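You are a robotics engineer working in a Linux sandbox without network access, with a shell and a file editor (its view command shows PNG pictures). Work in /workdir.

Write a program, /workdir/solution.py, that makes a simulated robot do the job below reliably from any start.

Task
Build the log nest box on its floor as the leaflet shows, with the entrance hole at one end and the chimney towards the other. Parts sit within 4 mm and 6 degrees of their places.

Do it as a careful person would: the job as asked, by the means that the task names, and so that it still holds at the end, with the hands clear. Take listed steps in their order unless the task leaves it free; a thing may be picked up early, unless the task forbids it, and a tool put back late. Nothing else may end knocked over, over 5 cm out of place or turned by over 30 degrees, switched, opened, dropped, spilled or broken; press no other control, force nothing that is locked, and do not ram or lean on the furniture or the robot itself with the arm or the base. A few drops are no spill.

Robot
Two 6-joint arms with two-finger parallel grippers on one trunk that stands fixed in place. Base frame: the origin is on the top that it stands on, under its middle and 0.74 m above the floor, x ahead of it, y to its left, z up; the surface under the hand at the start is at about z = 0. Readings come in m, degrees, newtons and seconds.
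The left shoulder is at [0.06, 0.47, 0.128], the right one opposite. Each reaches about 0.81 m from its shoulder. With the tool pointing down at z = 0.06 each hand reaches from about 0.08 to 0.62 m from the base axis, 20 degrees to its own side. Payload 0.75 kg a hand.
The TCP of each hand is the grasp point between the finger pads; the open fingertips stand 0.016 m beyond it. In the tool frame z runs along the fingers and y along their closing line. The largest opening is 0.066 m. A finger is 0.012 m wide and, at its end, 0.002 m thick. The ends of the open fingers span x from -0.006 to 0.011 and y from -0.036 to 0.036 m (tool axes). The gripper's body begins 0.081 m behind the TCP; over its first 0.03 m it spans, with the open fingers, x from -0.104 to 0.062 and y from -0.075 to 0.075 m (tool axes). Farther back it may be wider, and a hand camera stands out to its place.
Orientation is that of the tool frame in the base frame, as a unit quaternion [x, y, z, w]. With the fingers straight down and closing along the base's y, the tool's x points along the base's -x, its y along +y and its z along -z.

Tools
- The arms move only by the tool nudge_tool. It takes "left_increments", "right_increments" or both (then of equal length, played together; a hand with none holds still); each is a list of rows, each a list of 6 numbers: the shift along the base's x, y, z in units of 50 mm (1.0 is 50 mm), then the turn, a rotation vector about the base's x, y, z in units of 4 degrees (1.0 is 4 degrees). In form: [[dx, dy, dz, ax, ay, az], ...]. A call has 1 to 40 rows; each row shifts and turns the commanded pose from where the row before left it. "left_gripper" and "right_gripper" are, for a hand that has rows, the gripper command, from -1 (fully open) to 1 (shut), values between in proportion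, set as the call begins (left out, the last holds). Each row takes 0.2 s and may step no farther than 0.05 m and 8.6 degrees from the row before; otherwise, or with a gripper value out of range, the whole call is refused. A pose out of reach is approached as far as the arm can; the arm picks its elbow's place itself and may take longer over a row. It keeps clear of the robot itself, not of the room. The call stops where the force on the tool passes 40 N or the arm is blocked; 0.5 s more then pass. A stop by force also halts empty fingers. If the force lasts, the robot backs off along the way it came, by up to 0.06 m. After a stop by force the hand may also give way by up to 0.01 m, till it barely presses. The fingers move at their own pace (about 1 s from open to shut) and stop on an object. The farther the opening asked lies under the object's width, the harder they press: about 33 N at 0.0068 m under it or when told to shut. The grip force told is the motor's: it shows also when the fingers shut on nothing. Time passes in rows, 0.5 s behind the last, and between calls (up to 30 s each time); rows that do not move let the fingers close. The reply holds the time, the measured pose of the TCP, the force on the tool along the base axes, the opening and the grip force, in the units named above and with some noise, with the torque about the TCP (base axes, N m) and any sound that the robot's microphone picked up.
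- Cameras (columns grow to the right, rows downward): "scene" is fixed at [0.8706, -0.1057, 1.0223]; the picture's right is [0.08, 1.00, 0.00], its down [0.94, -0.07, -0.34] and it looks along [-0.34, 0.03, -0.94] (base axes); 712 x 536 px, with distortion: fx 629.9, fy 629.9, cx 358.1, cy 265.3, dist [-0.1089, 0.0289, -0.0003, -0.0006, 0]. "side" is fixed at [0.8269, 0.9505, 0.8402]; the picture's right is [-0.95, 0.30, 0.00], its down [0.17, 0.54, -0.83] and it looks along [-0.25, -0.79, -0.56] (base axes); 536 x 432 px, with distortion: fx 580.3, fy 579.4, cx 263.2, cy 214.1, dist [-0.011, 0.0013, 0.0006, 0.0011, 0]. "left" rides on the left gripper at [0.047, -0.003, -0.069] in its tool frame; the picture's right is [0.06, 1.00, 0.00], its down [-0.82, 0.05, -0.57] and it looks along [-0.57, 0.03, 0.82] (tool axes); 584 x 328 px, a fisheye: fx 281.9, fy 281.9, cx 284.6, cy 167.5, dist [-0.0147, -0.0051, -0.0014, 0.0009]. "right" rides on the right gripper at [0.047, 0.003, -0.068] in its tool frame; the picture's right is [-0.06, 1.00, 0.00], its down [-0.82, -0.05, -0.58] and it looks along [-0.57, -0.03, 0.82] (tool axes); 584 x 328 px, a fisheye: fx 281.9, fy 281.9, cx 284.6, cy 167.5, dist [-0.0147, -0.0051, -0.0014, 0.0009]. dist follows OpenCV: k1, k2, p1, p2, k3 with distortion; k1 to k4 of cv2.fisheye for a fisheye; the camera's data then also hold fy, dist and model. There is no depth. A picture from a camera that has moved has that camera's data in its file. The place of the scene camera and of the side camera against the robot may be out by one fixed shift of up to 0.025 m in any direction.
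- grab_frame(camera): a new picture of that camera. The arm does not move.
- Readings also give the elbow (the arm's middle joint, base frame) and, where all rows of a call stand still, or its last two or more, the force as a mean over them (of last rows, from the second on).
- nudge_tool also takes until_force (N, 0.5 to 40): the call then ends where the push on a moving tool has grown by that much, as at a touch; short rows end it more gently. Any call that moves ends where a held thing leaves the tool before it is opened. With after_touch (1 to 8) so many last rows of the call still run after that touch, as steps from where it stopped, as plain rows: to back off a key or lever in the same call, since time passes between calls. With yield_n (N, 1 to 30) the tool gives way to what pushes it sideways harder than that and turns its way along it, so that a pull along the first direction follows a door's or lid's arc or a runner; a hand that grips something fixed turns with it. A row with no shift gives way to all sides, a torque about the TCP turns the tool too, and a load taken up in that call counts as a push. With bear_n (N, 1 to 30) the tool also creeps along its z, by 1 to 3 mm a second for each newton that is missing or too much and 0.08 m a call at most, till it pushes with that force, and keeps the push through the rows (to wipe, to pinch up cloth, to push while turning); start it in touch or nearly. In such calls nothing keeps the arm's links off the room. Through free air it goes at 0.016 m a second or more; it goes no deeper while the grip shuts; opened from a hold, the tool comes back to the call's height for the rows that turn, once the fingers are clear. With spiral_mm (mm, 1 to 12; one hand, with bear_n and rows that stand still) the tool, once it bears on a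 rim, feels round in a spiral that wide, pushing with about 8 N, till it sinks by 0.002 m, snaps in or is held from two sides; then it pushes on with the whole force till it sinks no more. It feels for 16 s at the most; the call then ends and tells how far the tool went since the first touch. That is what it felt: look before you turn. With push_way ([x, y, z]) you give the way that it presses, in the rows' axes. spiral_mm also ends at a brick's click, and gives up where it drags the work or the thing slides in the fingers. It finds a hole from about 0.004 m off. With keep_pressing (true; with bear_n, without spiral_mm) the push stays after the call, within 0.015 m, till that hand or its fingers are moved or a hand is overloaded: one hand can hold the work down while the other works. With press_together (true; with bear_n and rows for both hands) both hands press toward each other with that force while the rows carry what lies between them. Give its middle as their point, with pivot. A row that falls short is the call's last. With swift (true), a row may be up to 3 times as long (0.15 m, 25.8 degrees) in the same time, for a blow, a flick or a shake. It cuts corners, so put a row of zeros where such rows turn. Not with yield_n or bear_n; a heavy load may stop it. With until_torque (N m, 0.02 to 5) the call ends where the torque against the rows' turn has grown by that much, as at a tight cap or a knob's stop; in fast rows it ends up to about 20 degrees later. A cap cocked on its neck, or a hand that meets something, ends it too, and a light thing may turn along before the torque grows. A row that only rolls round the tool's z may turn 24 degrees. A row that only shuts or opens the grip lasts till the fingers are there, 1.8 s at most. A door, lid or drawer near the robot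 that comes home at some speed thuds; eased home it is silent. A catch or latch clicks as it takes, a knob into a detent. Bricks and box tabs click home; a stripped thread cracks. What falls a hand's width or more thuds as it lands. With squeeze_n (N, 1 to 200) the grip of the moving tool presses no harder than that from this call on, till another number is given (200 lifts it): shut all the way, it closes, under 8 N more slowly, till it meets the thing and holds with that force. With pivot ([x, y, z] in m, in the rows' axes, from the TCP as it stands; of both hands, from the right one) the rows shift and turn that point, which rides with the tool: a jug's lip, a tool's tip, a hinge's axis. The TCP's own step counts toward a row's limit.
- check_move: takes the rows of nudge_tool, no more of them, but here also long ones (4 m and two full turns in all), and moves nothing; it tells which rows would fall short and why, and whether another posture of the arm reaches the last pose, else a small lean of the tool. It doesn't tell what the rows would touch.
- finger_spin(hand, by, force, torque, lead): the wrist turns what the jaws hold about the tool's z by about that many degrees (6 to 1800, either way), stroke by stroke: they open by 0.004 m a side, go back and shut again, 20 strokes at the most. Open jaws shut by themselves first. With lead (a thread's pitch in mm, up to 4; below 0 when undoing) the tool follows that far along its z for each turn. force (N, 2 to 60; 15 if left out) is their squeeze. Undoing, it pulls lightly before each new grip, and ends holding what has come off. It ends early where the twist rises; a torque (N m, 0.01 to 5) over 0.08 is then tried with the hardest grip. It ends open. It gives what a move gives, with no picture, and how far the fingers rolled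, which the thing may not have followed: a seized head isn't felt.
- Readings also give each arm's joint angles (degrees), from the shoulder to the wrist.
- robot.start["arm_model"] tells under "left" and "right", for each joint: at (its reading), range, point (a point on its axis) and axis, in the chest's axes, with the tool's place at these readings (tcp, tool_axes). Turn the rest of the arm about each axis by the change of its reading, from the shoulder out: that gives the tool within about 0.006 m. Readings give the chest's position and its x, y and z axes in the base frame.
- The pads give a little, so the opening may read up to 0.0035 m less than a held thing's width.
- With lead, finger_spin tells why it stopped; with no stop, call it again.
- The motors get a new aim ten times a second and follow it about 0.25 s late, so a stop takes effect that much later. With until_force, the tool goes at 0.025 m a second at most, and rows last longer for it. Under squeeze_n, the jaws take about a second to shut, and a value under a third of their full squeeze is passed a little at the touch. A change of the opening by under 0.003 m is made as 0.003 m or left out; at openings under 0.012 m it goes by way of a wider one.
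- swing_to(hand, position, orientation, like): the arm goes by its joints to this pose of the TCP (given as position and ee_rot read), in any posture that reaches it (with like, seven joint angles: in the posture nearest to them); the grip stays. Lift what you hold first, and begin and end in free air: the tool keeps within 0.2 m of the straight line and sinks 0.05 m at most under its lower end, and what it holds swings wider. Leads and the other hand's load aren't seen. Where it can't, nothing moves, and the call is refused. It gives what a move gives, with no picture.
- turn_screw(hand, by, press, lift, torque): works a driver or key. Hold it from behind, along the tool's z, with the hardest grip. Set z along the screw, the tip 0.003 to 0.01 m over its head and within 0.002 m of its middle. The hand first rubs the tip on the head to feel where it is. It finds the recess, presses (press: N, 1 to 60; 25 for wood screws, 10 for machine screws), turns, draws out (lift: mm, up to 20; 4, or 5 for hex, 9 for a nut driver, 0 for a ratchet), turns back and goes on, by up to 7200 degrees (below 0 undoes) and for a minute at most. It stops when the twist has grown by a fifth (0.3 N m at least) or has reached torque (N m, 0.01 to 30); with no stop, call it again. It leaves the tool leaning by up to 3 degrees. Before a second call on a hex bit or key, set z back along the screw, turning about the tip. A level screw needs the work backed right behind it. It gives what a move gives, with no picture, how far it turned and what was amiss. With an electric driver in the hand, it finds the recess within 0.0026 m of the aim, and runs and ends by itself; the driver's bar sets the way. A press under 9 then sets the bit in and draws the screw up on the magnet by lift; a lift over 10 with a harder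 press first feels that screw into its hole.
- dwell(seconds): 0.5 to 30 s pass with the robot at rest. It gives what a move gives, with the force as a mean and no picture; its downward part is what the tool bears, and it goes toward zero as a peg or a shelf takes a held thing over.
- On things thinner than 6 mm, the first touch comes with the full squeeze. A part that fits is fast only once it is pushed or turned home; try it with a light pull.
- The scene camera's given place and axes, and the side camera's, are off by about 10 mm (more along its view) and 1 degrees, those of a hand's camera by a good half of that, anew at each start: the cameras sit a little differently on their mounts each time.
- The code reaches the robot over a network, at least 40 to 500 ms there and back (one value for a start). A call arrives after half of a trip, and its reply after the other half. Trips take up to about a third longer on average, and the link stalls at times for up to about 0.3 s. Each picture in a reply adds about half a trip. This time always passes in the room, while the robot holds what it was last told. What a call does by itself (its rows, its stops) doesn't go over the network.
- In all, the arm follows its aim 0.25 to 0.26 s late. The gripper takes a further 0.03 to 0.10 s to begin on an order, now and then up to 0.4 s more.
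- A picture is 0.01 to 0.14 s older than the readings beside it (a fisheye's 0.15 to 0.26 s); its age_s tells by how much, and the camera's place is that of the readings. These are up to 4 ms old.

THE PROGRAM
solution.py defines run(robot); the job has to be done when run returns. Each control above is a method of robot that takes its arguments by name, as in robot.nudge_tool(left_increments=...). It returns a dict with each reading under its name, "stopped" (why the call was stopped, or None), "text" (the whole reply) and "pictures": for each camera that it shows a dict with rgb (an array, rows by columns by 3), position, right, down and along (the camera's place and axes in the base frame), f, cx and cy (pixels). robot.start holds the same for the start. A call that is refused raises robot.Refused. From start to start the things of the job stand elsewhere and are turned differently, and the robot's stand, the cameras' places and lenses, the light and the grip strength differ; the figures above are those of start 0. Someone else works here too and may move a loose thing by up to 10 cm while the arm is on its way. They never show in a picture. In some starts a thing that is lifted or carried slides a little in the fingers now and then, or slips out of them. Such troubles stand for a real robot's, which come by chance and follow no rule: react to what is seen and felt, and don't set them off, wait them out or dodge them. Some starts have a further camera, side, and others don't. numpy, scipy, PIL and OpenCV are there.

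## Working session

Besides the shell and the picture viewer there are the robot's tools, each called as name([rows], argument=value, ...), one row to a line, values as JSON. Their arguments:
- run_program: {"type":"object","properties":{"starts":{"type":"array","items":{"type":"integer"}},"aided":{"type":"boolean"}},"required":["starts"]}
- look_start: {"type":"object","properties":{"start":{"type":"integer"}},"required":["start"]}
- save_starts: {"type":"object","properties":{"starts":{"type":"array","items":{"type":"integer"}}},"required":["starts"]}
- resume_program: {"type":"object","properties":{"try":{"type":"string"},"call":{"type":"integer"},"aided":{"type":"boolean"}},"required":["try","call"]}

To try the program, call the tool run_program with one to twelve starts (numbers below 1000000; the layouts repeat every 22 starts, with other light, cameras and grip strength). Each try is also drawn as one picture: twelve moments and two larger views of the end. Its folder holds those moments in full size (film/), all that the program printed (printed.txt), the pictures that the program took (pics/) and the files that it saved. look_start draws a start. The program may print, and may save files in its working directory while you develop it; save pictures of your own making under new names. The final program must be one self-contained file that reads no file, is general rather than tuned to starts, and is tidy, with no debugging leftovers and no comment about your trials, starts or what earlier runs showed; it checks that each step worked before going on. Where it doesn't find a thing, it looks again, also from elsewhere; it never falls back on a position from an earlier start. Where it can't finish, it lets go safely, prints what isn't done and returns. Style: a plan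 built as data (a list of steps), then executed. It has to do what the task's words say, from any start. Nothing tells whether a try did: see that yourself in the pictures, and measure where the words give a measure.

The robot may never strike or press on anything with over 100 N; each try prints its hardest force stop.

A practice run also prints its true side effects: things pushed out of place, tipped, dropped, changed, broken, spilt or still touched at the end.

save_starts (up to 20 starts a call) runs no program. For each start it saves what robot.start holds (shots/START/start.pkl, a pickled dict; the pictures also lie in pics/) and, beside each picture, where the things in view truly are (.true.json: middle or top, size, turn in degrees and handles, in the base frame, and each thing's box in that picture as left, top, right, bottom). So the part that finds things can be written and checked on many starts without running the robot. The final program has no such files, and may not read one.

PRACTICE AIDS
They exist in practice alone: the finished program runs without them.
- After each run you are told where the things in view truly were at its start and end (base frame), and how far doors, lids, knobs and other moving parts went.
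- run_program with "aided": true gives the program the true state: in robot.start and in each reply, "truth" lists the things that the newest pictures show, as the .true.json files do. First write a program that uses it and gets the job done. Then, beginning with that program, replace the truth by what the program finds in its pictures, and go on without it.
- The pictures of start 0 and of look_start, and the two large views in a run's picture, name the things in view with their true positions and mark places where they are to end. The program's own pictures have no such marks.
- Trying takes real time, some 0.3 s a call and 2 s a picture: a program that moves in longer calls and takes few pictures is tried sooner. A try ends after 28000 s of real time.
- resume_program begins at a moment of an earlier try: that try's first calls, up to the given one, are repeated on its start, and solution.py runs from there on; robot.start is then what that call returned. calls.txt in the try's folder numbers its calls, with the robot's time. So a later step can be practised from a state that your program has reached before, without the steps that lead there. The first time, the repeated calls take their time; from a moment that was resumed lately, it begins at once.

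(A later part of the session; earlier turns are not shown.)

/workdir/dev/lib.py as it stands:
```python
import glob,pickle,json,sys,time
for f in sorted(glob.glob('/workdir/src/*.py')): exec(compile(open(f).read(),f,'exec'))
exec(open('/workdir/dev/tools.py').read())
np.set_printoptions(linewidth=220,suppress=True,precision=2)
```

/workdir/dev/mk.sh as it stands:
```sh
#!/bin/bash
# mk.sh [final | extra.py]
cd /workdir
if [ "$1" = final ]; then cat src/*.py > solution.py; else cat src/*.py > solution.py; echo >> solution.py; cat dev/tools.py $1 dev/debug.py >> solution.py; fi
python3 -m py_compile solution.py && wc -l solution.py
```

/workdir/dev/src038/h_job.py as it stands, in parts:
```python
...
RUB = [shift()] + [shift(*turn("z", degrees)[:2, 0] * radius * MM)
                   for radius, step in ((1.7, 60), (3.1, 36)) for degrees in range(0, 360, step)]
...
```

View /workdir/v/a.png

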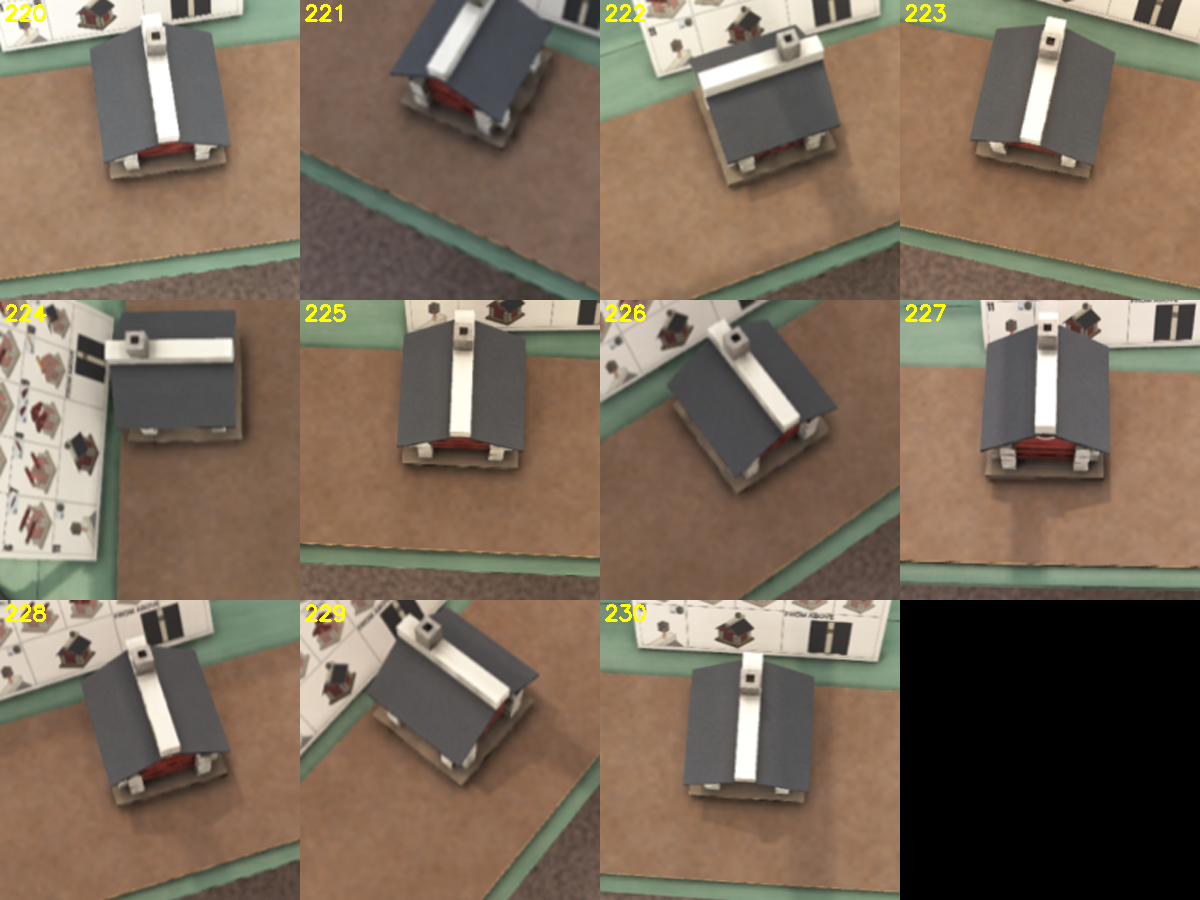

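View /workdir/runs/038_start220/film.png

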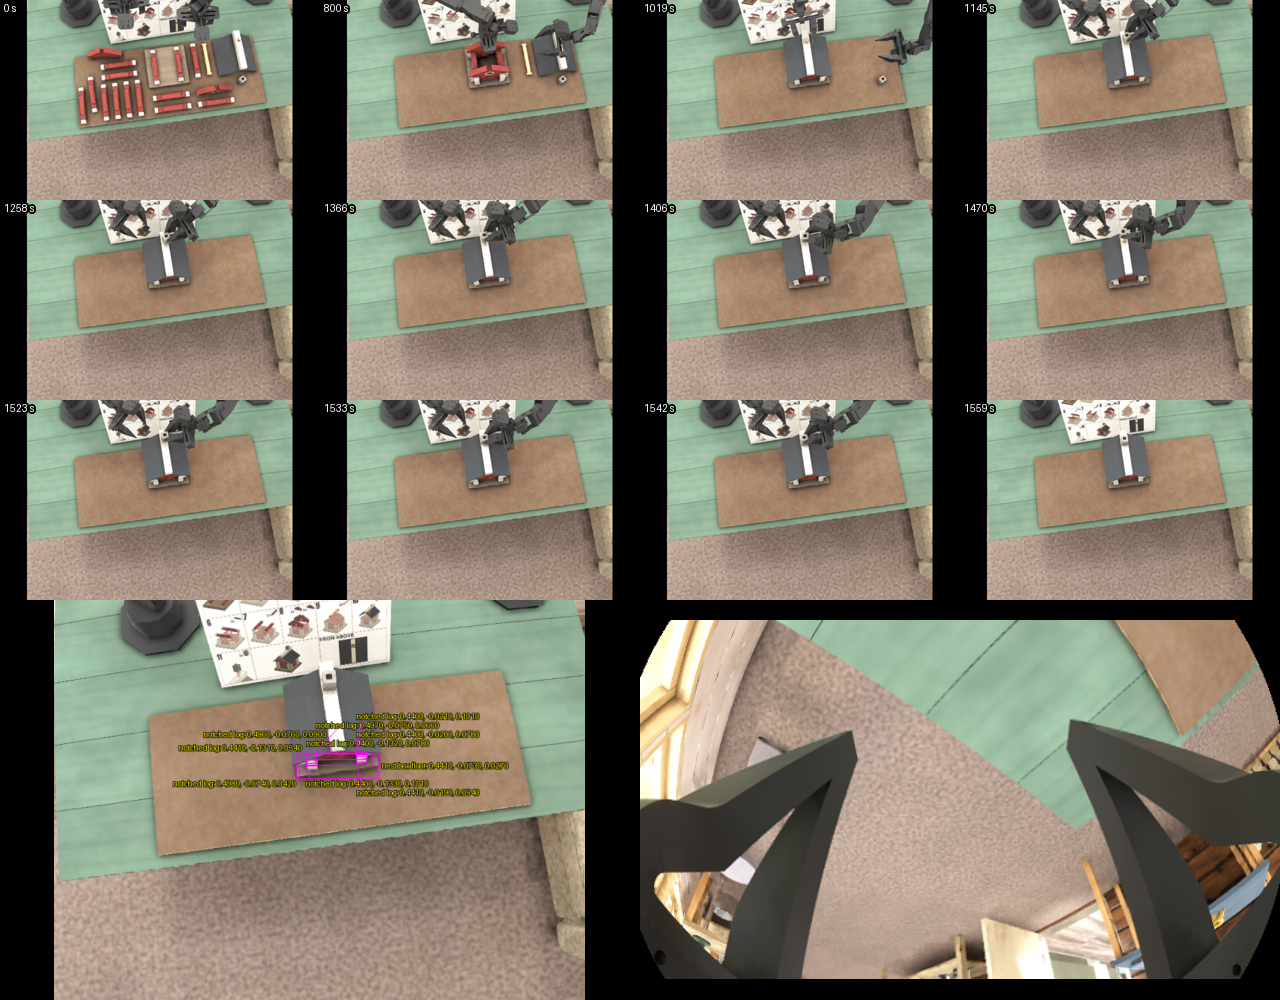

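```bash
cd /workdir; R=runs/038_start220; awk '$0 ~ /./' $R/calls.txt | awk 'NR>560' | cut -c1-110 | awk 'NR%6==0' | head -110; cat dev/replay.py | head -60
```

```text
566 826.2 s nudge_tool
572 843.2 s nudge_tool
578 851.4 s grab_frame
584 857.9 s nudge_tool
590 872.0 s grab_frame
596 889.0 s grab_frame
602 899.6 s grab_frame
608 904.8 s grab_frame
614 913.0 s grab_frame
620 918.1 s grab_frame
626 925.0 s grab_frame
632 930.5 s grab_frame
638 940.5 s grab_frame
644 954.4 s nudge_tool
650 969.9 s nudge_tool
656 977.3 s nudge_tool
662 1002.2 s grab_frame
668 1006.0 s grab_frame
674 1016.5 s nudge_tool
680 1026.3 s grab_frame
686 1033.5 s grab_frame
692 1049.8 s nudge_tool
698 1053.8 s grab_frame
704 1060.8 s nudge_tool
710 1067.9 s nudge_tool
716 1074.9 s nudge_tool
722 1080.7 s nudge_tool
728 1084.3 s grab_frame
734 1091.5 s nudge_tool
740 1098.6 s nudge_tool
746 1105.7 s nudge_tool
752 1110.8 s grab_frame
758 1113.6 s grab_frame
764 1121.0 s nudge_tool
770 1128.2 s nudge_tool
776 1135.2 s nudge_tool
782 1142.2 s grab_frame
788 1145.4 s grab_frame
794 1152.8 s nudge_tool
800 1159.9 s nudge_tool
806 1166.9 s nudge_tool
812 1175.6 s nudge_tool
818 1187.5 s nudge_tool
824 1190.3 s grab_frame
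830 1198.0 s nudge_tool
836 1205.2 s nudge_tool
842 1212.3 s nudge_tool
848 1219.2 s grab_frame
854 1222.5 s grab_frame
860 1229.2 s nudge_tool
866 1236.3 s nudge_tool
872 1243.3 s nudge_tool
878 1249.2 s grab_frame
884 1253.3 s grab_frame
890 1260.7 s nudge_tool
896 1267.8 s nudge_tool
902 1274.9 s nudge_tool
908 1281.8 s grab_frame
914 1287.2 s grab_frame
920 1290.8 s grab_frame
926 1299.3 s nudge_tool
932 1306.4 s nudge_tool
938 1314.6 s nudge_tool
944 1328.4 s grab_frame
950 1335.7 s grab_frame
956 1349.1 s grab_frame
962 1365.4 s nudge_tool
968 1369.5 s grab_frame
974 1373.1 s grab_frame
980 1378.3 s grab_frame
986 1384.6 s nudge_tool
992 1392.5 s nudge_tool
998 1399.7 s nudge_tool
1004 1405.7 s nudge_tool
1010 1409.4 s grab_frame
1016 1415.2 s grab_frame
1022 1422.1 s nudge_tool
1028 1429.2 s nudge_tool
1034 1436.2 s nudge_tool
1040 1443.0 s nudge_tool
1046 1446.6 s grab_frame
1052 1453.7 s nudge_tool
1058 1460.8 s nudge_tool
1064 1467.8 s nudge_tool
1070 1473.1 s grab_frame
1076 1479.6 s grab_frame
1082 1486.5 s nudge_tool
1088 1493.5 s nudge_tool
1094 1500.6 s nudge_tool
1100 1510.5 s grab_frame
1106 1520.0 s grab_frame
1112 1525.2 s nudge_tool
1118 1529.7 s grab_frame
1124 1535.6 s nudge_tool
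1130 1538.9 s grab_frame
1136 1544.2 s nudge_tool
1142 1555.0 s nudge_tool
exec(open('/workdir/dev/lib.py').read())
class End(BaseException): pass
class Replay:
    class Refused(Exception): pass
    def __init__(s,d,stop=1e9):
        s.d=d; s.start,s.tape=pickle.load(open(d+'/tape.pkl','rb')); s.n=0; s.stop=stop; s.files=sorted((f for f in glob.glob(d+'/pics/*.png') if '/000_' not in f),key=lambda f:int(f.split('/')[-1].split('_')[0])); s.k=0
    def __getattr__(s,name):
        def call(**k):
            if s.n>=min(len(s.tape),s.stop): raise End()
            n,k0,r=s.tape[s.n]; s.n+=1
            if n!=name or k.get('camera')!=k0.get('camera'): raise End(f'diverged at {s.n}: {n} {name}')
            r=dict(r)
            if r.get('pictures'): r['pictures']={c:{**p,'rgb':cv2.imread(s.files[s.k])[...,::-1]} for c,p in r['pictures'].items()}; s.k+=1
            return r
        return call
```

```bash
cd /workdir; R=runs/038_start220; ls $R/pics | grep png | awk -F_ '$1>=330' | tr '\n' ' '; echo; grep -n grab_frame $R/calls.txt | awk '$1 ~ /:/' | awk '{print $1}' | cut -d: -f2 | awk '{printf "%d:%s ", NR, $1}' | tr ' ' '\n' | awk -F: '$2>=675' | tr '\n' ' '; cat $R/pics/$(ls $R/pics | grep json | tail -1)
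```

```text
1000_scene.png 1002_left.png 1003_right.png 1004_scene.png 1006_left.png 1007_right.png 1008_scene.png 1027_left.png 1028_right.png 1029_scene.png 1031_left.png 1032_right.png 1033_scene.png 1036_left.png 1037_right.png 1038_scene.png 1041_left.png 1042_right.png 1043_scene.png 1062_left.png 1063_right.png 1064_scene.png 1067_left.png 1068_right.png 1069_scene.png 1071_left.png 1072_right.png 1073_scene.png 1092_left.png 1093_right.png 1094_scene.png 1096_left.png 1097_right.png 1098_scene.png 1102_left.png 1103_right.png 1104_scene.png 1125_left.png 1126_scene.png 1127_scene.png 1131_left.png 1132_right.png 1133_scene.png 1135_left.png 1136_right.png 1137_scene.png 1139_left.png 1140_right.png 1141_scene.png 1143_left.png 1144_right.png 1145_scene.png 1147_left.png 1148_right.png 1149_scene.png 1151_left.png 1152_right.png 1153_scene.png 1155_left.png 1156_right.png 1157_scene.png 1159_left.png 1160_right.png 1161_scene.png 1164_left.png 1165_right.png 1166_scene.png 1167_scene.png 330_right.png 332_right.png 337_right.png 340_right.png 341_scene.png 343_left.png 344_right.png 345_scene.png 347_left.png 348_right.png 349_scene.png 355_left.png 356_scene.png 360_left.png 361_right.png 362_scene.png 364_left.png 365_right.png 366_scene.png 369_left.png 370_right.png 371_scene.png 374_left.png 375_right.png 376_scene.png 377_scene.png 379_right.png 381_right.png 385_right.png 388_right.png 389_left.png 390_scene.png 392_right.png 393_left.png 394_scene.png 396_right.png 397_left.png 398_scene.png 400_right.png 401_left.png 402_scene.png 404_right.png 405_left.png 406_scene.png 408_right.png 409_left.png 410_scene.png 413_right.png 414_left.png 415_scene.png 416_scene.png 418_right.png 420_right.png 425_right.png 428_right.png 429_left.png 430_scene.png 432_right.png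 433_left.png 434_scene.png 436_right.png 437_left.png 438_scene.png 440_right.png 441_left.png 442_scene.png 444_right.png 445_left.png 446_scene.png 448_right.png 449_left.png 450_scene.png 453_right.png 454_left.png 455_scene.png 456_scene.png 458_right.png 460_right.png 464_right.png 466_right.png 467_left.png 468_scene.png 470_right.png 471_left.png 472_scene.png 474_right.png 475_left.png 476_scene.png 479_right.png 480_left.png 481_scene.png 482_scene.png 485_left.png 487_left.png 492_left.png 495_left.png 496_right.png 497_scene.png 499_left.png 500_right.png 501_scene.png 503_left.png 504_right.png 505_scene.png 508_left.png 509_right.png 510_scene.png 511_scene.png 513_left.png 515_left.png 521_left.png 523_left.png 524_right.png 525_scene.png 527_left.png 528_right.png 529_scene.png 531_left.png 532_right.png 533_scene.png 535_left.png 536_right.png 537_scene.png 540_left.png 541_right.png 542_scene.png 543_scene.png 545_right.png 549_right.png 553_right.png 556_right.png 557_left.png 558_scene.png 560_right.png 561_left.png 562_scene.png 564_right.png 565_left.png 566_scene.png 568_right.png 569_left.png 570_scene.png 572_right.png 573_left.png 574_scene.png 576_right.png 577_left.png 578_scene.png 581_right.png 582_left.png 583_scene.png 584_scene.png 586_left.png 589_left.png 595_left.png 598_left.png 599_scene.png 601_right.png 602_left.png 603_scene.png 605_right.png 606_left.png 607_scene.png 615_right.png 616_scene.png 619_right.png 620_left.png 621_scene.png 623_right.png 624_left.png 625_scene.png 627_right.png 628_left.png 629_scene.png 631_right.png 632_left.png 633_scene.png 635_right.png 636_left.png 637_scene.png 639_right.png 640_left.png 641_scene.png 643_right.png 644_left.png 645_scene.png 647_right.png 648_left.png 649_scene.png 651_right.png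 652_left.png 653_scene.png 656_right.png 657_left.png 658_scene.png 659_scene.png 661_left.png 663_left.png 668_left.png 671_left.png 673_right.png 674_left.png 676_right.png 677_left.png 684_right.png 688_right.png 689_left.png 690_scene.png 692_right.png 693_left.png 694_scene.png 696_right.png 697_left.png 698_scene.png 701_right.png 702_left.png 703_scene.png 704_scene.png 706_left.png 708_left.png 712_left.png 715_left.png 716_right.png 717_scene.png 719_left.png 720_right.png 721_scene.png 723_left.png 724_right.png 725_scene.png 744_left.png 745_right.png 746_scene.png 749_left.png 750_right.png 751_scene.png 753_left.png 754_right.png 755_scene.png 774_left.png 775_right.png 776_scene.png 778_left.png 779_right.png 780_scene.png 782_left.png 783_right.png 784_scene.png 787_left.png 788_right.png 789_scene.png 808_left.png 809_right.png 810_scene.png 812_left.png 813_right.png 814_scene.png 817_left.png 818_right.png 819_scene.png 840_left.png 841_scene.png 842_scene.png 845_left.png 846_right.png 847_scene.png 849_left.png 850_right.png 851_scene.png 853_left.png 854_right.png 855_scene.png 874_left.png 875_right.png 876_scene.png 878_left.png 879_right.png 880_scene.png 882_left.png 883_right.png 884_scene.png 903_left.png 904_right.png 905_scene.png 908_left.png 909_right.png 910_scene.png 913_left.png 914_right.png 915_scene.png 934_left.png 935_right.png 936_scene.png 940_left.png 941_right.png 942_scene.png 944_left.png 945_right.png 946_scene.png 967_left.png 968_scene.png 970_left.png 975_left.png 976_scene.png 978_left.png 980_left.png 982_left.png 986_left.png 989_left.png 990_right.png 991_scene.png 994_left.png 995_right.png 996_scene.png 998_left.png 999_right.png 
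375:675 376:676 377:677 378:678 379:680 380:682 381:686 382:689 383:690 384:691 385:693 386:694 387:695 388:697 389:698 390:699 391:718 392:719 393:720 394:723 395:724 396:725 397:727 398:728 399:729 400:748 401:749 402:750 403:752 404:753 405:754 406:756 407:757 408:758 409:761 410:762 411:763 412:782 413:783 414:784 415:786 416:787 417:788 418:791 419:792 420:793 421:814 422:815 423:816 424:819 425:820 426:821 427:823 428:824 429:825 430:827 431:828 432:829 433:848 434:849 435:850 436:852 437:853 438:854 439:856 440:857 441:858 442:877 443:878 444:879 445:882 446:883 447:884 448:887 449:888 450:889 451:908 452:909 453:910 454:914 455:915 456:916 457:918 458:919 459:920 460:941 461:942 462:944 463:949 464:950 465:952 466:954 467:956 468:960 469:963 470:964 471:965 472:968 473:969 474:970 475:972 476:973 477:974 478:976 479:977 480:978 481:980 482:981 483:982 484:1001 485:1002 486:1003 487:1005 488:1006 489:1007 490:1010 491:1011 492:1012 493:1015 494:1016 495:1017 496:1036 497:1037 498:1038 499:1041 500:1042 501:1043 502:1045 503:1046 504:1047 505:1066 506:1067 507:1068 508:1070 509:1071 510:1072 511:1076 512:1077 513:1078 514:1099 515:1100 516:1101 517:1105 518:1106 519:1107 520:1109 521:1110 522:1111 523:1113 524:1114 525:1115 526:1117 527:1118 528:1119 529:1121 530:1122 531:1123 532:1125 533:1126 534:1127 535:1129 536:1130 537:1131 538:1133 539:1134 540:1135 541:1138 542:1139 543:1140 544:1141 {"position": [0.2877, -0.2268, 0.2455], "right": [-0.785, 0.6142, -0.0816], "down": [0.0604, 0.2068, 0.9765], "along": [0.6166, 0.7616, -0.1994], "f": 281.9, "cx": 284.6, "cy": 167.5, "fy": 281.9, "dist": [-0.0147, -0.0051, -0.0014, 0.0009], "model": "fisheye", "age_s": 0.242}
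```

```bash
cd /workdir; cat > /tmp/m.py <<'EOF'
import cv2,numpy as np,sys
R=sys.argv[1]; ims=[]
for n in sys.argv[2:]:
    im=cv2.imread(f'{R}/pics/{n}.png')[::-1,::-1].copy()
    cv2.putText(im,n,(4,20),0,.6,(0,255,255),2); ims.append(im)
while len(ims)%2: ims.append(ims[0]*0)
cv2.imwrite('v/a.png',np.vstack([np.hstack(ims[i:i+2]) for i in range(0,len(ims),2)]))
EOF
python3 /tmp/m.py runs/038_start220 719_left 720_right 723_left 724_right 744_left 745_right 1135_left 1136_right
```

```text
(no output)
```

View /workdir/v/a.png

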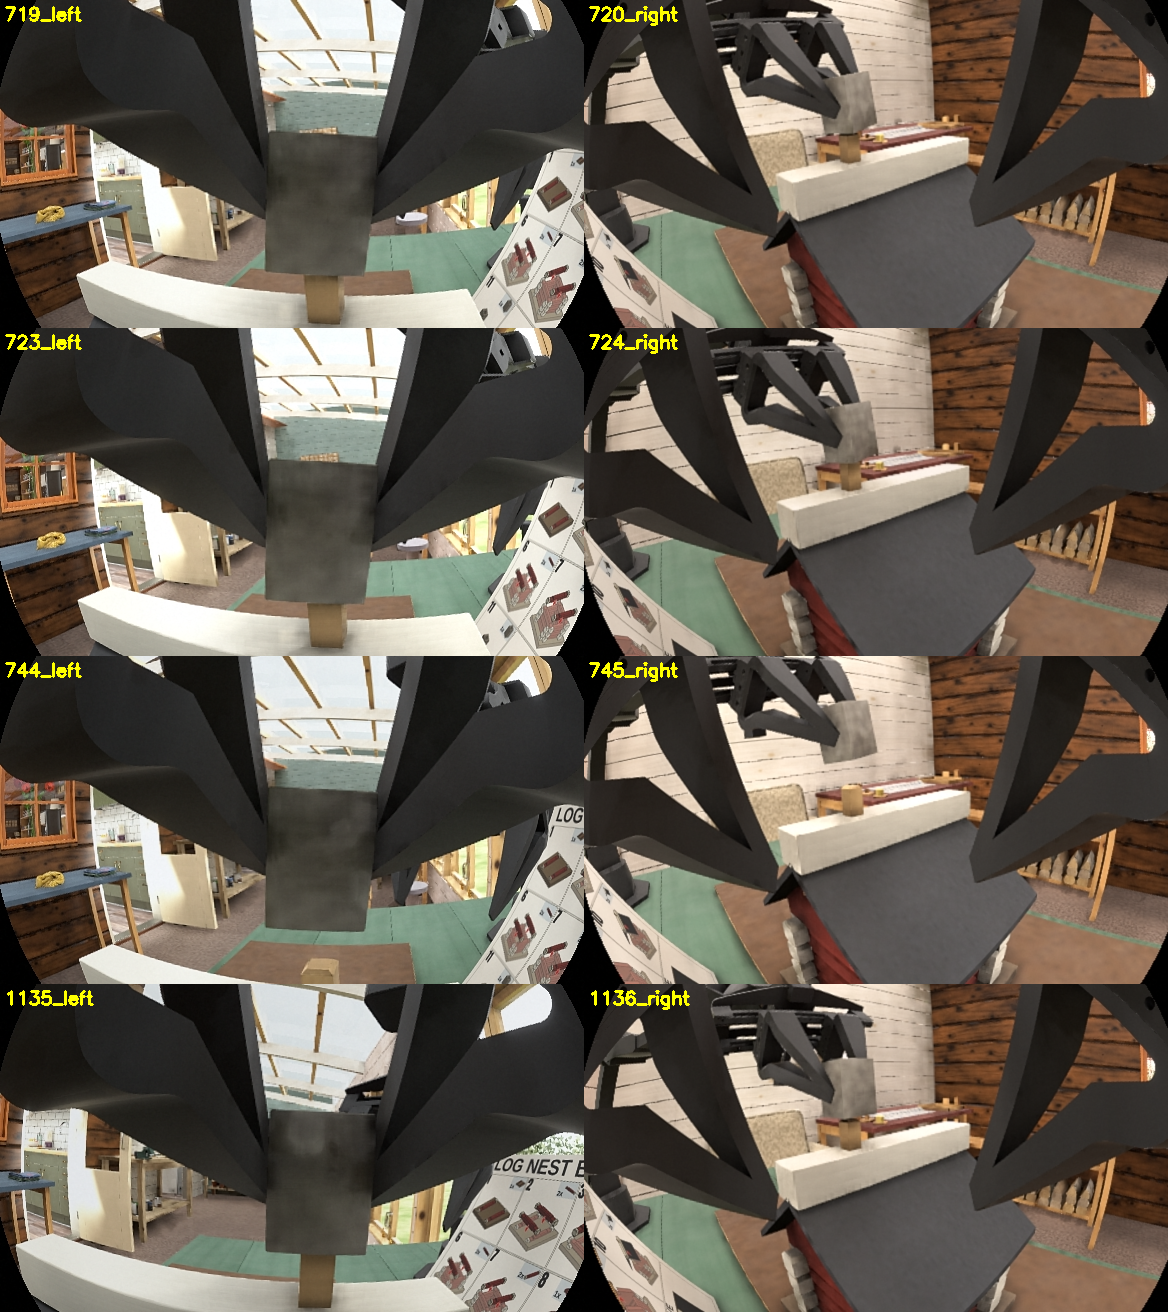

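```bash
cd /workdir; grep -l "chimney does not" runs/*/printed.txt runs/*/log.txt 2>/dev/null; for f in runs/03[0-8]*/calls.txt; do :; done; grep -h "RUB chimney" runs/0[23]*/log.txt | wc -l;  grep -c "RUB chimney" runs/0[23]*/log.txt | grep -v ":0"; grep -l "set_in .* chimney" runs/0[23]*/log.txt | wc -l; bash dev/mk.sh
```

```text
runs/038_start220/printed.txt
23
runs/020_start111/log.txt:1
runs/020_start114/log.txt:1
runs/020_start118/log.txt:1
runs/020_start121/log.txt:1
runs/021_start134/log.txt:1
runs/021_start141/log.txt:1
runs/021_start142/log.txt:1
runs/022_start130/log.txt:1
runs/023_start144/log.txt:1
runs/023_start146/log.txt:1
runs/023_start147/log.txt:2
runs/023_start150/log.txt:1
runs/023_start151/log.txt:1
runs/023_start152/log.txt:1
runs/028_start161/log.txt:1
runs/028_start163/log.txt:1
runs/029_start160/log.txt:1
runs/029_start163/log.txt:1
runs/030_start160/log.txt:1
runs/035_start178/log.txt:1
runs/036_start209/log.txt:1
runs/037_start200/log.txt:1
68
2561 solution.py
```

run_program(starts=[220])

```text
start 220: the program ran to its end; ended at 1202 s after 765 calls; force stops 0; side effects: none; picture: runs/039_start220/film.png
truly, at the start (base frame, m): nest box floor middle [0.44, -0.07, 0.027], turned 90.0 degrees; notched log middle [0.572, -0.215, 0.024], turned 180.0 degrees; notched log middle [0.572, -0.268, 0.024], turned 180.0 degrees; notched log middle [0.572, -0.321, 0.024], turned 180.0 degrees; notched log middle [0.572, -0.374, 0.024], turned 180.0 degrees; notched log middle [0.527, -0.429, 0.024], turned -177.0 degrees; notched log middle [0.572, -0.48, 0.024], turned 180.0 degrees; notched log middle [0.455, -0.295, 0.024], turned 90.0 degrees; notched log middle [0.403, -0.295, 0.024], turned 90.0 degrees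; notched log middle [0.64, -0.07, 0.024], turned 90.0 degrees; notched log middle [0.585, -0.07, 0.024], turned 90.0 degrees; notched log middle [0.64, 0.13, 0.024], turned 90.0 degrees; notched log middle [0.43, 0.067, 0.024], turned 180.0 degrees; entrance gable middle [0.585, 0.13, 0.05], turned 90.0 degrees; plain gable middle [0.343, -0.354, 0.05], turned 84.0 degrees; ridge pole middle [0.43, 0.122, 0.02], turned 90.0 degrees
truly, at the end (base frame, m): nest box floor middle [0.441, -0.07, 0.027], turned 90.0 degrees; notched log middle [0.441, -0.126, 0.054], turned 180.0 degrees; notched log middle [0.386, -0.07, 0.066], turned -90.0 degrees; notched log middle [0.442, -0.127, 0.078], turned -180.0 degrees; notched log middle [0.498, -0.071, 0.09], turned -90.0 degrees; notched log middle [0.386, -0.071, 0.09], turned -90.0 degrees; notched log middle [0.441, -0.127, 0.101], turned 180.0 degrees; notched log middle [0.498, -0.07, 0.066], turned -90.0 degrees; notched log middle [0.442, -0.015, 0.078], turned -180.0 degrees; notched log middle [0.442, -0.014, 0.054], turned 180.0 degrees; notched log middle [0.385, -0.07, 0.042], turned 90.0 degrees; notched log middle [0.441, -0.015, 0.101], turned 180.0 degrees; notched log middle [0.497, -0.07, 0.042], turned 90.0 degrees; entrance gable middle [0.497, -0.07, 0.14], turned 90.0 degrees; plain gable middle [0.385, -0.07, 0.14], turned 90.0 degrees; ridge pole middle [0.44, -0.07, 0.169], turned -90.0 degrees
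The nest box is built. No part is seen more than 1.7 mm beside its place.
```

```bash
cd /workdir; bash dev/mk.sh final >/dev/null; sed -n '/STEP 11/,$p' runs/039_start220/log.txt | grep -v "  move" | cut -c1-230 | head -70; echo; for f in runs/0[23]*/log.txt; do grep -E "LOWER chimney|RUB chimney" $f | head -3 | sed "s|^|$(echo $f | cut -d/ -f2) |" ; done | grep -A1 -B1 RUB | cut -c1-200 | head -90
```

```text
[728 1141s] === STEP 11 chimney [ 40.2   0.  216.6]
[728 1141s] > take left chimney  
[730 1151s] look  l 180/191 d[ 0.2 -0.4  0.6  0.  -0.2  0. ] floor 2/2 0.2s
[732 1153s] look  l 235/261 d[ 0.3 -0.1  1.2 -0.1  0.   0. ] floor 3/3 0.2s
[736 1159s]   opening l 0.0 -> 24.7
[738 1161s] look  l 150/185 d[-0.2  0.3 -0.7  0.2 -0.  -0.1] load 73/105 g[-2.8 -0.3  1.4 -0.2 -2.1 -0.1] floor 6/6 0.2s
[738 1161s] > set_in left chimney 
[738 1161s] > watch left  
[743 1174s] look  +S l 174/201 d[-0.3  0.1  0.5 -0.2  0.1 -0.2] load 73/89 g[0.  0.2 0.4 0.7 1.2 0.1] r 293/352 d[-0.5 -0.2 -0.   0.2 -0.   0.1] floor 10/11 0.9s
[748 1178s] look  +S l 217/241 d[ 0.1  0.1  0.2 -0.1 -0.3 -0. ] load 78/99 g[ 0.1 -0.1 -0.2  0.3 -0.1 -0.1] r 307/356 d[-0.5 -0.2 -0.2  0.  -0.1  0. ] floor 10/12 1.0s
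[749 1181s] LOWER chimney [-0.1 -1.7  8.3 -0.2 -1.5 13.1] -> [ 0.5  0.  -2.8  0.4 -0.5 -0.3]
[752 1181s] look  +S l 174/195 d[-0.4  0.4 -0.2  0.1 -0.   0. ] load 79/96 g[-0.1  0.4  0.2 -0.5 -0.   0. ] r 295/339 d[-0.  -0.3 -0.3 -0.  -0.1  0. ] floor 11/12 1.1s
[752 1181s] misfit chimney [ 0.2 -0.1 -2.1] dz -0.5
[753 1184s] LOWER chimney [ 0.  -0.1  7.7 -0.   0.1 10.1] -> [0.1 0.4 0.5 0.1 0.1 1.4]
[756 1184s] look  +S l 164/170 d[ 0.3 -0.2 -0.2  0.1 -0.  -0. ] load 56/59 g[ 1.5 -0.  -0.6 -1.   3.  -0.2] r 275/315 d[-0.4  0.2  0.  -0.  -0.1  0.1] floor 11/12 1.1s
[756 1184s] misfit chimney [-1.3  0.4 -0.3] dz 1.0
[756 1184s] > centre left chimney 
[756 1184s] misfit chimney [-1.5  0.5 -0.3] dz 1.0
[756 1184s] > let_go left
[757 1187s]   opening l 35.5 -> 35.8
[761 1189s] look  +S l 120/131 d[-0.   0.  -0.4 -0.1  0.1  0. ] r 298/339 d[-0.1  0.   0.3 -0.   0.   0. ] floor 12/13 1.0s
[761 1189s] === END True cpu 10
[762 1189s] glance scene
[762 1189s] > park left
[763 1197s] > park right
[764 1202s] PRINT The nest box is built. No part is seen more than 1.7 mm beside its place.

020_start111 [691 1121s] LOWER chimney [ 0.6 -1.8 16.   0.6  0.7 15.5] -> [ 0.8  0.  10.7  0.8  0.3  9.6]
020_start111 [696 1125s] RUB chimney 2 [1.7 0. ] sank 15.2
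020_start111 [700 1128s] LOWER chimney [ 0.  -0.7  9.6  0.   0.7  9.6] -> [ 0.1 -0.3  6.   0.1  0.1  6.1]
--
020_start114 [1361 3067s] LOWER chimney [ 1.  -0.1 12.1  0.9  3.2 14.3] -> [ 0.4 -0.2  7.6  0.4  0.8 10.4]
020_start114 [1366 3071s] RUB chimney 2 [1.7 0. ] sank 14.7
020_start114 [1370 3074s] LOWER chimney [ 0.   1.4  6.  -0.  -1.4  3.2] -> [ 0.7  0.4  3.7  0.6 -0.1 -1.4]
--
020_start118 [644 1083s] LOWER chimney [-0.9 -1.9 12.8 -0.9  0.3 14.9] -> [-0.6 -1.2  8.1 -0.6 -0.5 10.8]
020_start118 [648 1086s] RUB chimney 1 [0. 0.] sank 14.1
020_start118 [652 1088s] LOWER chimney [ 0.  -0.9  5.4 -0.   0.9  8.2] -> [-0.4 -0.3  3.1 -0.5  0.7  6. ]
--
020_start121 [925 1485s] LOWER chimney [-0.3 -4.1 11.9 -0.3 -1.6  9.1] -> [-0.1 -1.7  9.1 -0.1 -0.6  6. ]
020_start121 [929 1488s] RUB chimney 1 [0. 0.] sank 8.9
020_start121 [933 1491s] LOWER chimney [ 0.   0.1 11.6 -0.  -0.1  9.4] -> [ 0.2 -0.6  1.   0.2 -0.5  0.4]
--
021_start134 [611 1232s] LOWER chimney [ 0.9  0.3 19.2  0.8  2.4 14.9] -> [ 0.3  0.3 10.5  0.3  0.7  7.4]
021_start134 [615 1237s] RUB chimney 1 True sank 11.2
021_start134 [619 1242s] LOWER chimney [ 0.   0.2  9.6 -0.  -0.2  8.2] -> [-1.  -0.5  1.5 -1.  -0.8  1. ]
--
021_start141 [644 1395s] LOWER chimney [ 0.4 -0.6 14.9  0.2  0.8  8.6] -> [ 0.5  0.3 11.3  0.4  0.4  5.9]
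021_start141 [648 1401s] RUB chimney 1 True sank 13.0
021_start141 [652 1406s] LOWER chimney [ 0.  -0.2  6.9  0.   0.2  6.8] -> [-0.6  0.1  1.4 -0.6 -0.1  2. ]
021_start142 [752 1185s] LOWER chimney [ 0.2 -2.3 10.2  0.1 -1.  13.9] -> [ 0.  -1.8  6.6 -0.  -1.4  9.3]
021_start142 [756 1188s] RUB chimney 1 True sank 12.5
021_start142 [760 1190s] LOWER chimney [ 0.  -0.7  7.8 -0.   0.7  5.7] -> [ 0.6 -0.6  2.3  0.6  0.6 -0.6]
--
022_start130 [650 1162s] LOWER chimney [ 0.4  0.3 15.3  0.2  1.7 10.2] -> [-0.1  0.4 10.1 -0.2  0.3  5.7]
022_start130 [654 1168s] RUB chimney 1 True sank 10.5
022_start130 [658 1174s] LOWER chimney [ 0.1 -1.4  5.4 -0.1  1.4 -0.3] -> [-1.9 -0.   3.7 -2.   0.3 -2.6]
--
023_start144 [626 1136s] LOWER chimney [ 0.4  0.5 12.1  0.2  2.5  6.4] -> [-0.4 -0.6 11.5 -0.6  0.3  5.6]
023_start144 [630 1140s] RUB chimney 1 True sank 8.0
023_start144 [634 1144s] LOWER chimney [ 0.  -0.4 12.7 -0.   0.4  8.9] -> [-0.2  0.1  1.4 -0.2  0.4 -0.4]
--
023_start146 [656 1427s] LOWER chimney [-0.2 -1.3 13.  -0.2  1.4 11. ] -> [-0.7  0.6  8.  -0.7  0.4  7.4]
023_start146 [660 1432s] RUB chimney 1 True sank 10.3
023_start146 [664 1438s] LOWER chimney [ 0.2 -0.3  2.6 -0.2  0.3 12. ] -> [-1.3 -0.1 -5.4 -1.7 -0.1  4.4]
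023_start147 [827 1427s] LOWER chimney [ 1.6 -0.5 22.6  1.6  1.7 20.3] -> [ 2.  -0.5 22.8  2.  -0.  19.3]
023_start147 [847 1452s] RUB chimney 17 None sank 0.6
023_start147 [860 1468s] LOWER chimney [-0.4 -2.2 10.5 -0.4 -0.2 11. ] -> [-0.9 -1.2  8.8 -1.  -1.   9.4]
--
023_start150 [638 1003s] LOWER chimney [-0.4 -0.9 15.5 -0.5  1.8 12.3] -> [-0.6  0.8  9.5 -0.6  2.   6.5]
023_start150 [642 1007s] RUB chimney 1 True sank 17.6
023_start150 [646 1010s] LOWER chimney [ 0.  -0.1  3.4 -0.   0.1  1.9] -> [-0.1 -0.2  1.9 -0.1  0.1  1.5]
023_start151 [605 1316s] LOWER chimney [-1.   0.7 14.1 -1.1  3.3 11.4] -> [-0.5  0.9  9.5 -0.5  1.4  8.1]
023_start151 [609 1321s] RUB chimney 1 True sank 7.6
023_start151 [613 1326s] LOWER chimney [ 0.  -0.2 11.9 -0.   0.2 11.7] -> [-0.7  0.4  0.7 -0.7  0.6  2.1]
023_start152 [620 1289s] LOWER chimney [-0.3  0.4 10.3 -0.3  1.4 10.2] -> [-0.1  0.1  8.5 -0.1 -0.1  8.9]
023_start152 [624 1295s] RUB chimney 1 True sank 11.8
023_start152 [628 1301s] LOWER chimney [ 0.   0.2  8.2 -0.  -0.2  6.8] -> [ 0.4 -0.3  2.3  0.3 -0.7 -0.1]
--
028_start161 [655 1116s] LOWER chimney [-0.3 -1.  12.1 -0.3  0.7 13.5] -> [-1.3 -0.   7.9 -1.3 -0.5  9.3]
028_start161 [660 1120s] RUB chimney 2 True sank 12.9
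028_start161 [664 1124s] LOWER chimney [ 0.  -1.5  6.4 -0.   1.5  7. ] -> [-0.6  0.  -0.4 -0.6  0.5  1.9]
028_start163 [762 1395s] LOWER chimney [-0.7  0.4 10.2 -0.9  1.9 16.9] -> [-0.5  0.2  5.4 -0.6  0.3 11.1]
028_start163 [766 1398s] RUB chimney 1 True sank 10.6
028_start163 [770 1402s] LOWER chimney [ 0.  -0.3  7.5 -0.   0.3 11.1] -> [ 0.6 -0.   2.4  0.6  0.5  5.2]
--
029_start160 [859 1348s] LOWER chimney [-1.1  0.5 15.8 -1.2  2.6 12.4] -> [ 1.4 -0.1 11.1  1.4  0.1  8.3]
029_start160 [867 1355s] RUB chimney 5 True sank 18.1
029_start160 [871 1358s] LOWER chimney [ 0.  -0.4 -0.5 -0.   0.4  1.9] -> [-0.   0.2 -1.5 -0.1  0.4  0.5]
029_start163 [670 1184s] LOWER chimney [-0.4 -2.1  8.8 -0.5 -0.8 12.8] -> [-0.3 -0.8  6.6 -0.3 -0.9 10.2]
029_start163 [674 1188s] RUB chimney 1 True sank 9.1
029_start163 [678 1191s] LOWER chimney [ 0.   0.  10.7 -0.  -0.  10.1] -> [ 0.1 -0.   2.1  0.1 -0.7 -0.4]
--
030_start160 [1017 1375s] LOWER chimney [ 1.7 -1.5 17.3  1.7  0.4 15.6] -> [ 0.5 -0.5 10.7  0.5  0.4  8.2]
030_start160 [1025 1383s] RUB chimney 5 True sank 14.6
030_start160 [1029 1386s] LOWER chimney [-0.  -0.4  5.6 -0.   0.4  4.8] -> [ 0.1 -0.4  0.3  0.1  0.2  0.3]
--
035_start178 [692 1313s] LOWER chimney [-2.2  0.2 13.4 -2.3  1.9 17.5] -> [-0.4 -1.3  7.2 -0.5 -0.6 11.2]
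035_start178 [698 1320s] RUB chimney 3 True sank 12.5
035_start178 [702 1325s] LOWER chimney [ 0.   0.2  6.2 -0.  -0.2  8. ] -> [ 0.2 -0.8  0.3  0.2 -1.2  0.3]
--
036_start209 [617 1090s] LOWER chimney [-0.  -1.9 12.5 -0.1  1.2 16.6] -> [ 0.3 -0.1  6.8  0.2  0.6 12. ]
036_start209 [622 1096s] RUB chimney 2 True sank 7.6
036_start209 [626 1100s] LOWER chimney [ 0.1 -0.3  9.5 -0.1  0.3 14.6] -> [-0.1 -0.8 -0.7 -0.1 -0.3  2.3]
037_start200 [627 948s] LOWER chimney [ 0.3 -2.7 16.4  0.2  0.1 13.2] -> [ 1.  -1.4  9.3  0.9 -0.5  5.8]
037_start200 [631 952s] RUB chimney 1 True sank 8.6
037_start200 [635 955s] LOWER chimney [ 0.1 -0.8 12.1 -0.1  0.8  6.5] -> [ 0.1 -0.4  2.5  0.   0.1 -1.8]
```

```bash
cd /workdir; cat dev/snap.py dev/ld.py dev/lib.py; export OMP_NUM_THREADS=1; bash dev/mk.sh >/dev/null; (time timeout 570 python3 dev/snap.py runs/039_start220 744) 2>&1 | tail -5; bash dev/mk.sh final
```

```text
# snap.py RUNDIR n1 n2 ... : replay the run's own solution.py and pickle the builder at these calls -> /tmp/snap/RUN_n.pkl
exec(open('/workdir/dev/replay.py').read())
import os, shutil, types, copy
d=os.path.abspath(sys.argv[1]); name=os.path.basename(d); stops=list(map(int,sys.argv[2:]))
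w='/tmp/rp_'+name; shutil.rmtree(w,ignore_errors=True); os.makedirs(w); os.makedirs('/tmp/snap',exist_ok=True); os.chdir(w)
m=types.ModuleType('solution'); sys.modules['solution']=m
src=d+'/solution.py' if os.path.exists(d+'/solution.py') else '/workdir/solution.py'
exec(compile(open(src).read(),'solution.py','exec'),m.__dict__)
class P(pickle.Pickler):
    def persistent_id(s,o): return 'robot' if isinstance(o,m.Spy) else None
log0=m.log; seen=set()
def log(*a):
    log0(*a); n=m.SPY.n
    if n in stops and n not in seen and a[0] in('look','glance'):
        seen.add(n); P(open(f'/tmp/snap/{name}_{n}.pkl','wb')).dump(m.BUILDER); print('saved',n,flush=True)
        if n==max(stops): os._exit(0)
m.log=log
try: m.run(Replay(d))
except End as e: print('end',e)
import sys,types,pickle,glob,time
m=types.ModuleType('solution'); sys.modules['solution']=m
exec(compile(''.join(open(f).read() for f in sorted(glob.glob('/workdir/src/*.py')))+open('/workdir/dev/tools.py').read(),'solution.py','exec'),m.__dict__)
globals().update({k:v for k,v in m.__dict__.items() if not k.startswith('__')})
np.set_printoptions(linewidth=220, suppress=True, precision=1)
class U(pickle.Unpickler):
    def persistent_load(s,p): return None
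def load(n): return U(open(f'/tmp/snap/{n}.pkl','rb')).load()
_load=load
def load(n):
    B=_load(n); L,R=B.bench.arms; L.other,R.other=R,L; B.bench.failures=[f for f in B.bench.failures if not isinstance(f[2],np.ndarray)]; return B
def nextstep(B):
    key=lambda s:(s.stage,s.kind,tuple(np.round(s.place[:3,3],4)))
    done={key(s) for s in B.done}
    return [s for s in PLAN if key(s) not in done][0]
import glob,pickle,json,sys,time
for f in sorted(glob.glob('/workdir/src/*.py')): exec(compile(open(f).read(),f,'exec'))
exec(open('/workdir/dev/tools.py').read())
np.set_printoptions(linewidth=220,suppress=True,precision=2)
The nest box is built. No part is seen more than 1.7 mm beside its place.

real	5m2.566s
user	4m57.449s
sys	0m2.997s
2394 solution.py
```

```bash
cd /workdir; export OMP_NUM_THREADS=1; (time timeout 575 python3 dev/snap.py runs/039_start220 743 748) 2>&1 | tail -5; ls /tmp/snap | grep 039
```

```text
saved 748

real	5m8.510s
user	5m3.650s
sys	0m3.481s
039_start220_743.pkl
039_start220_748.pkl
```

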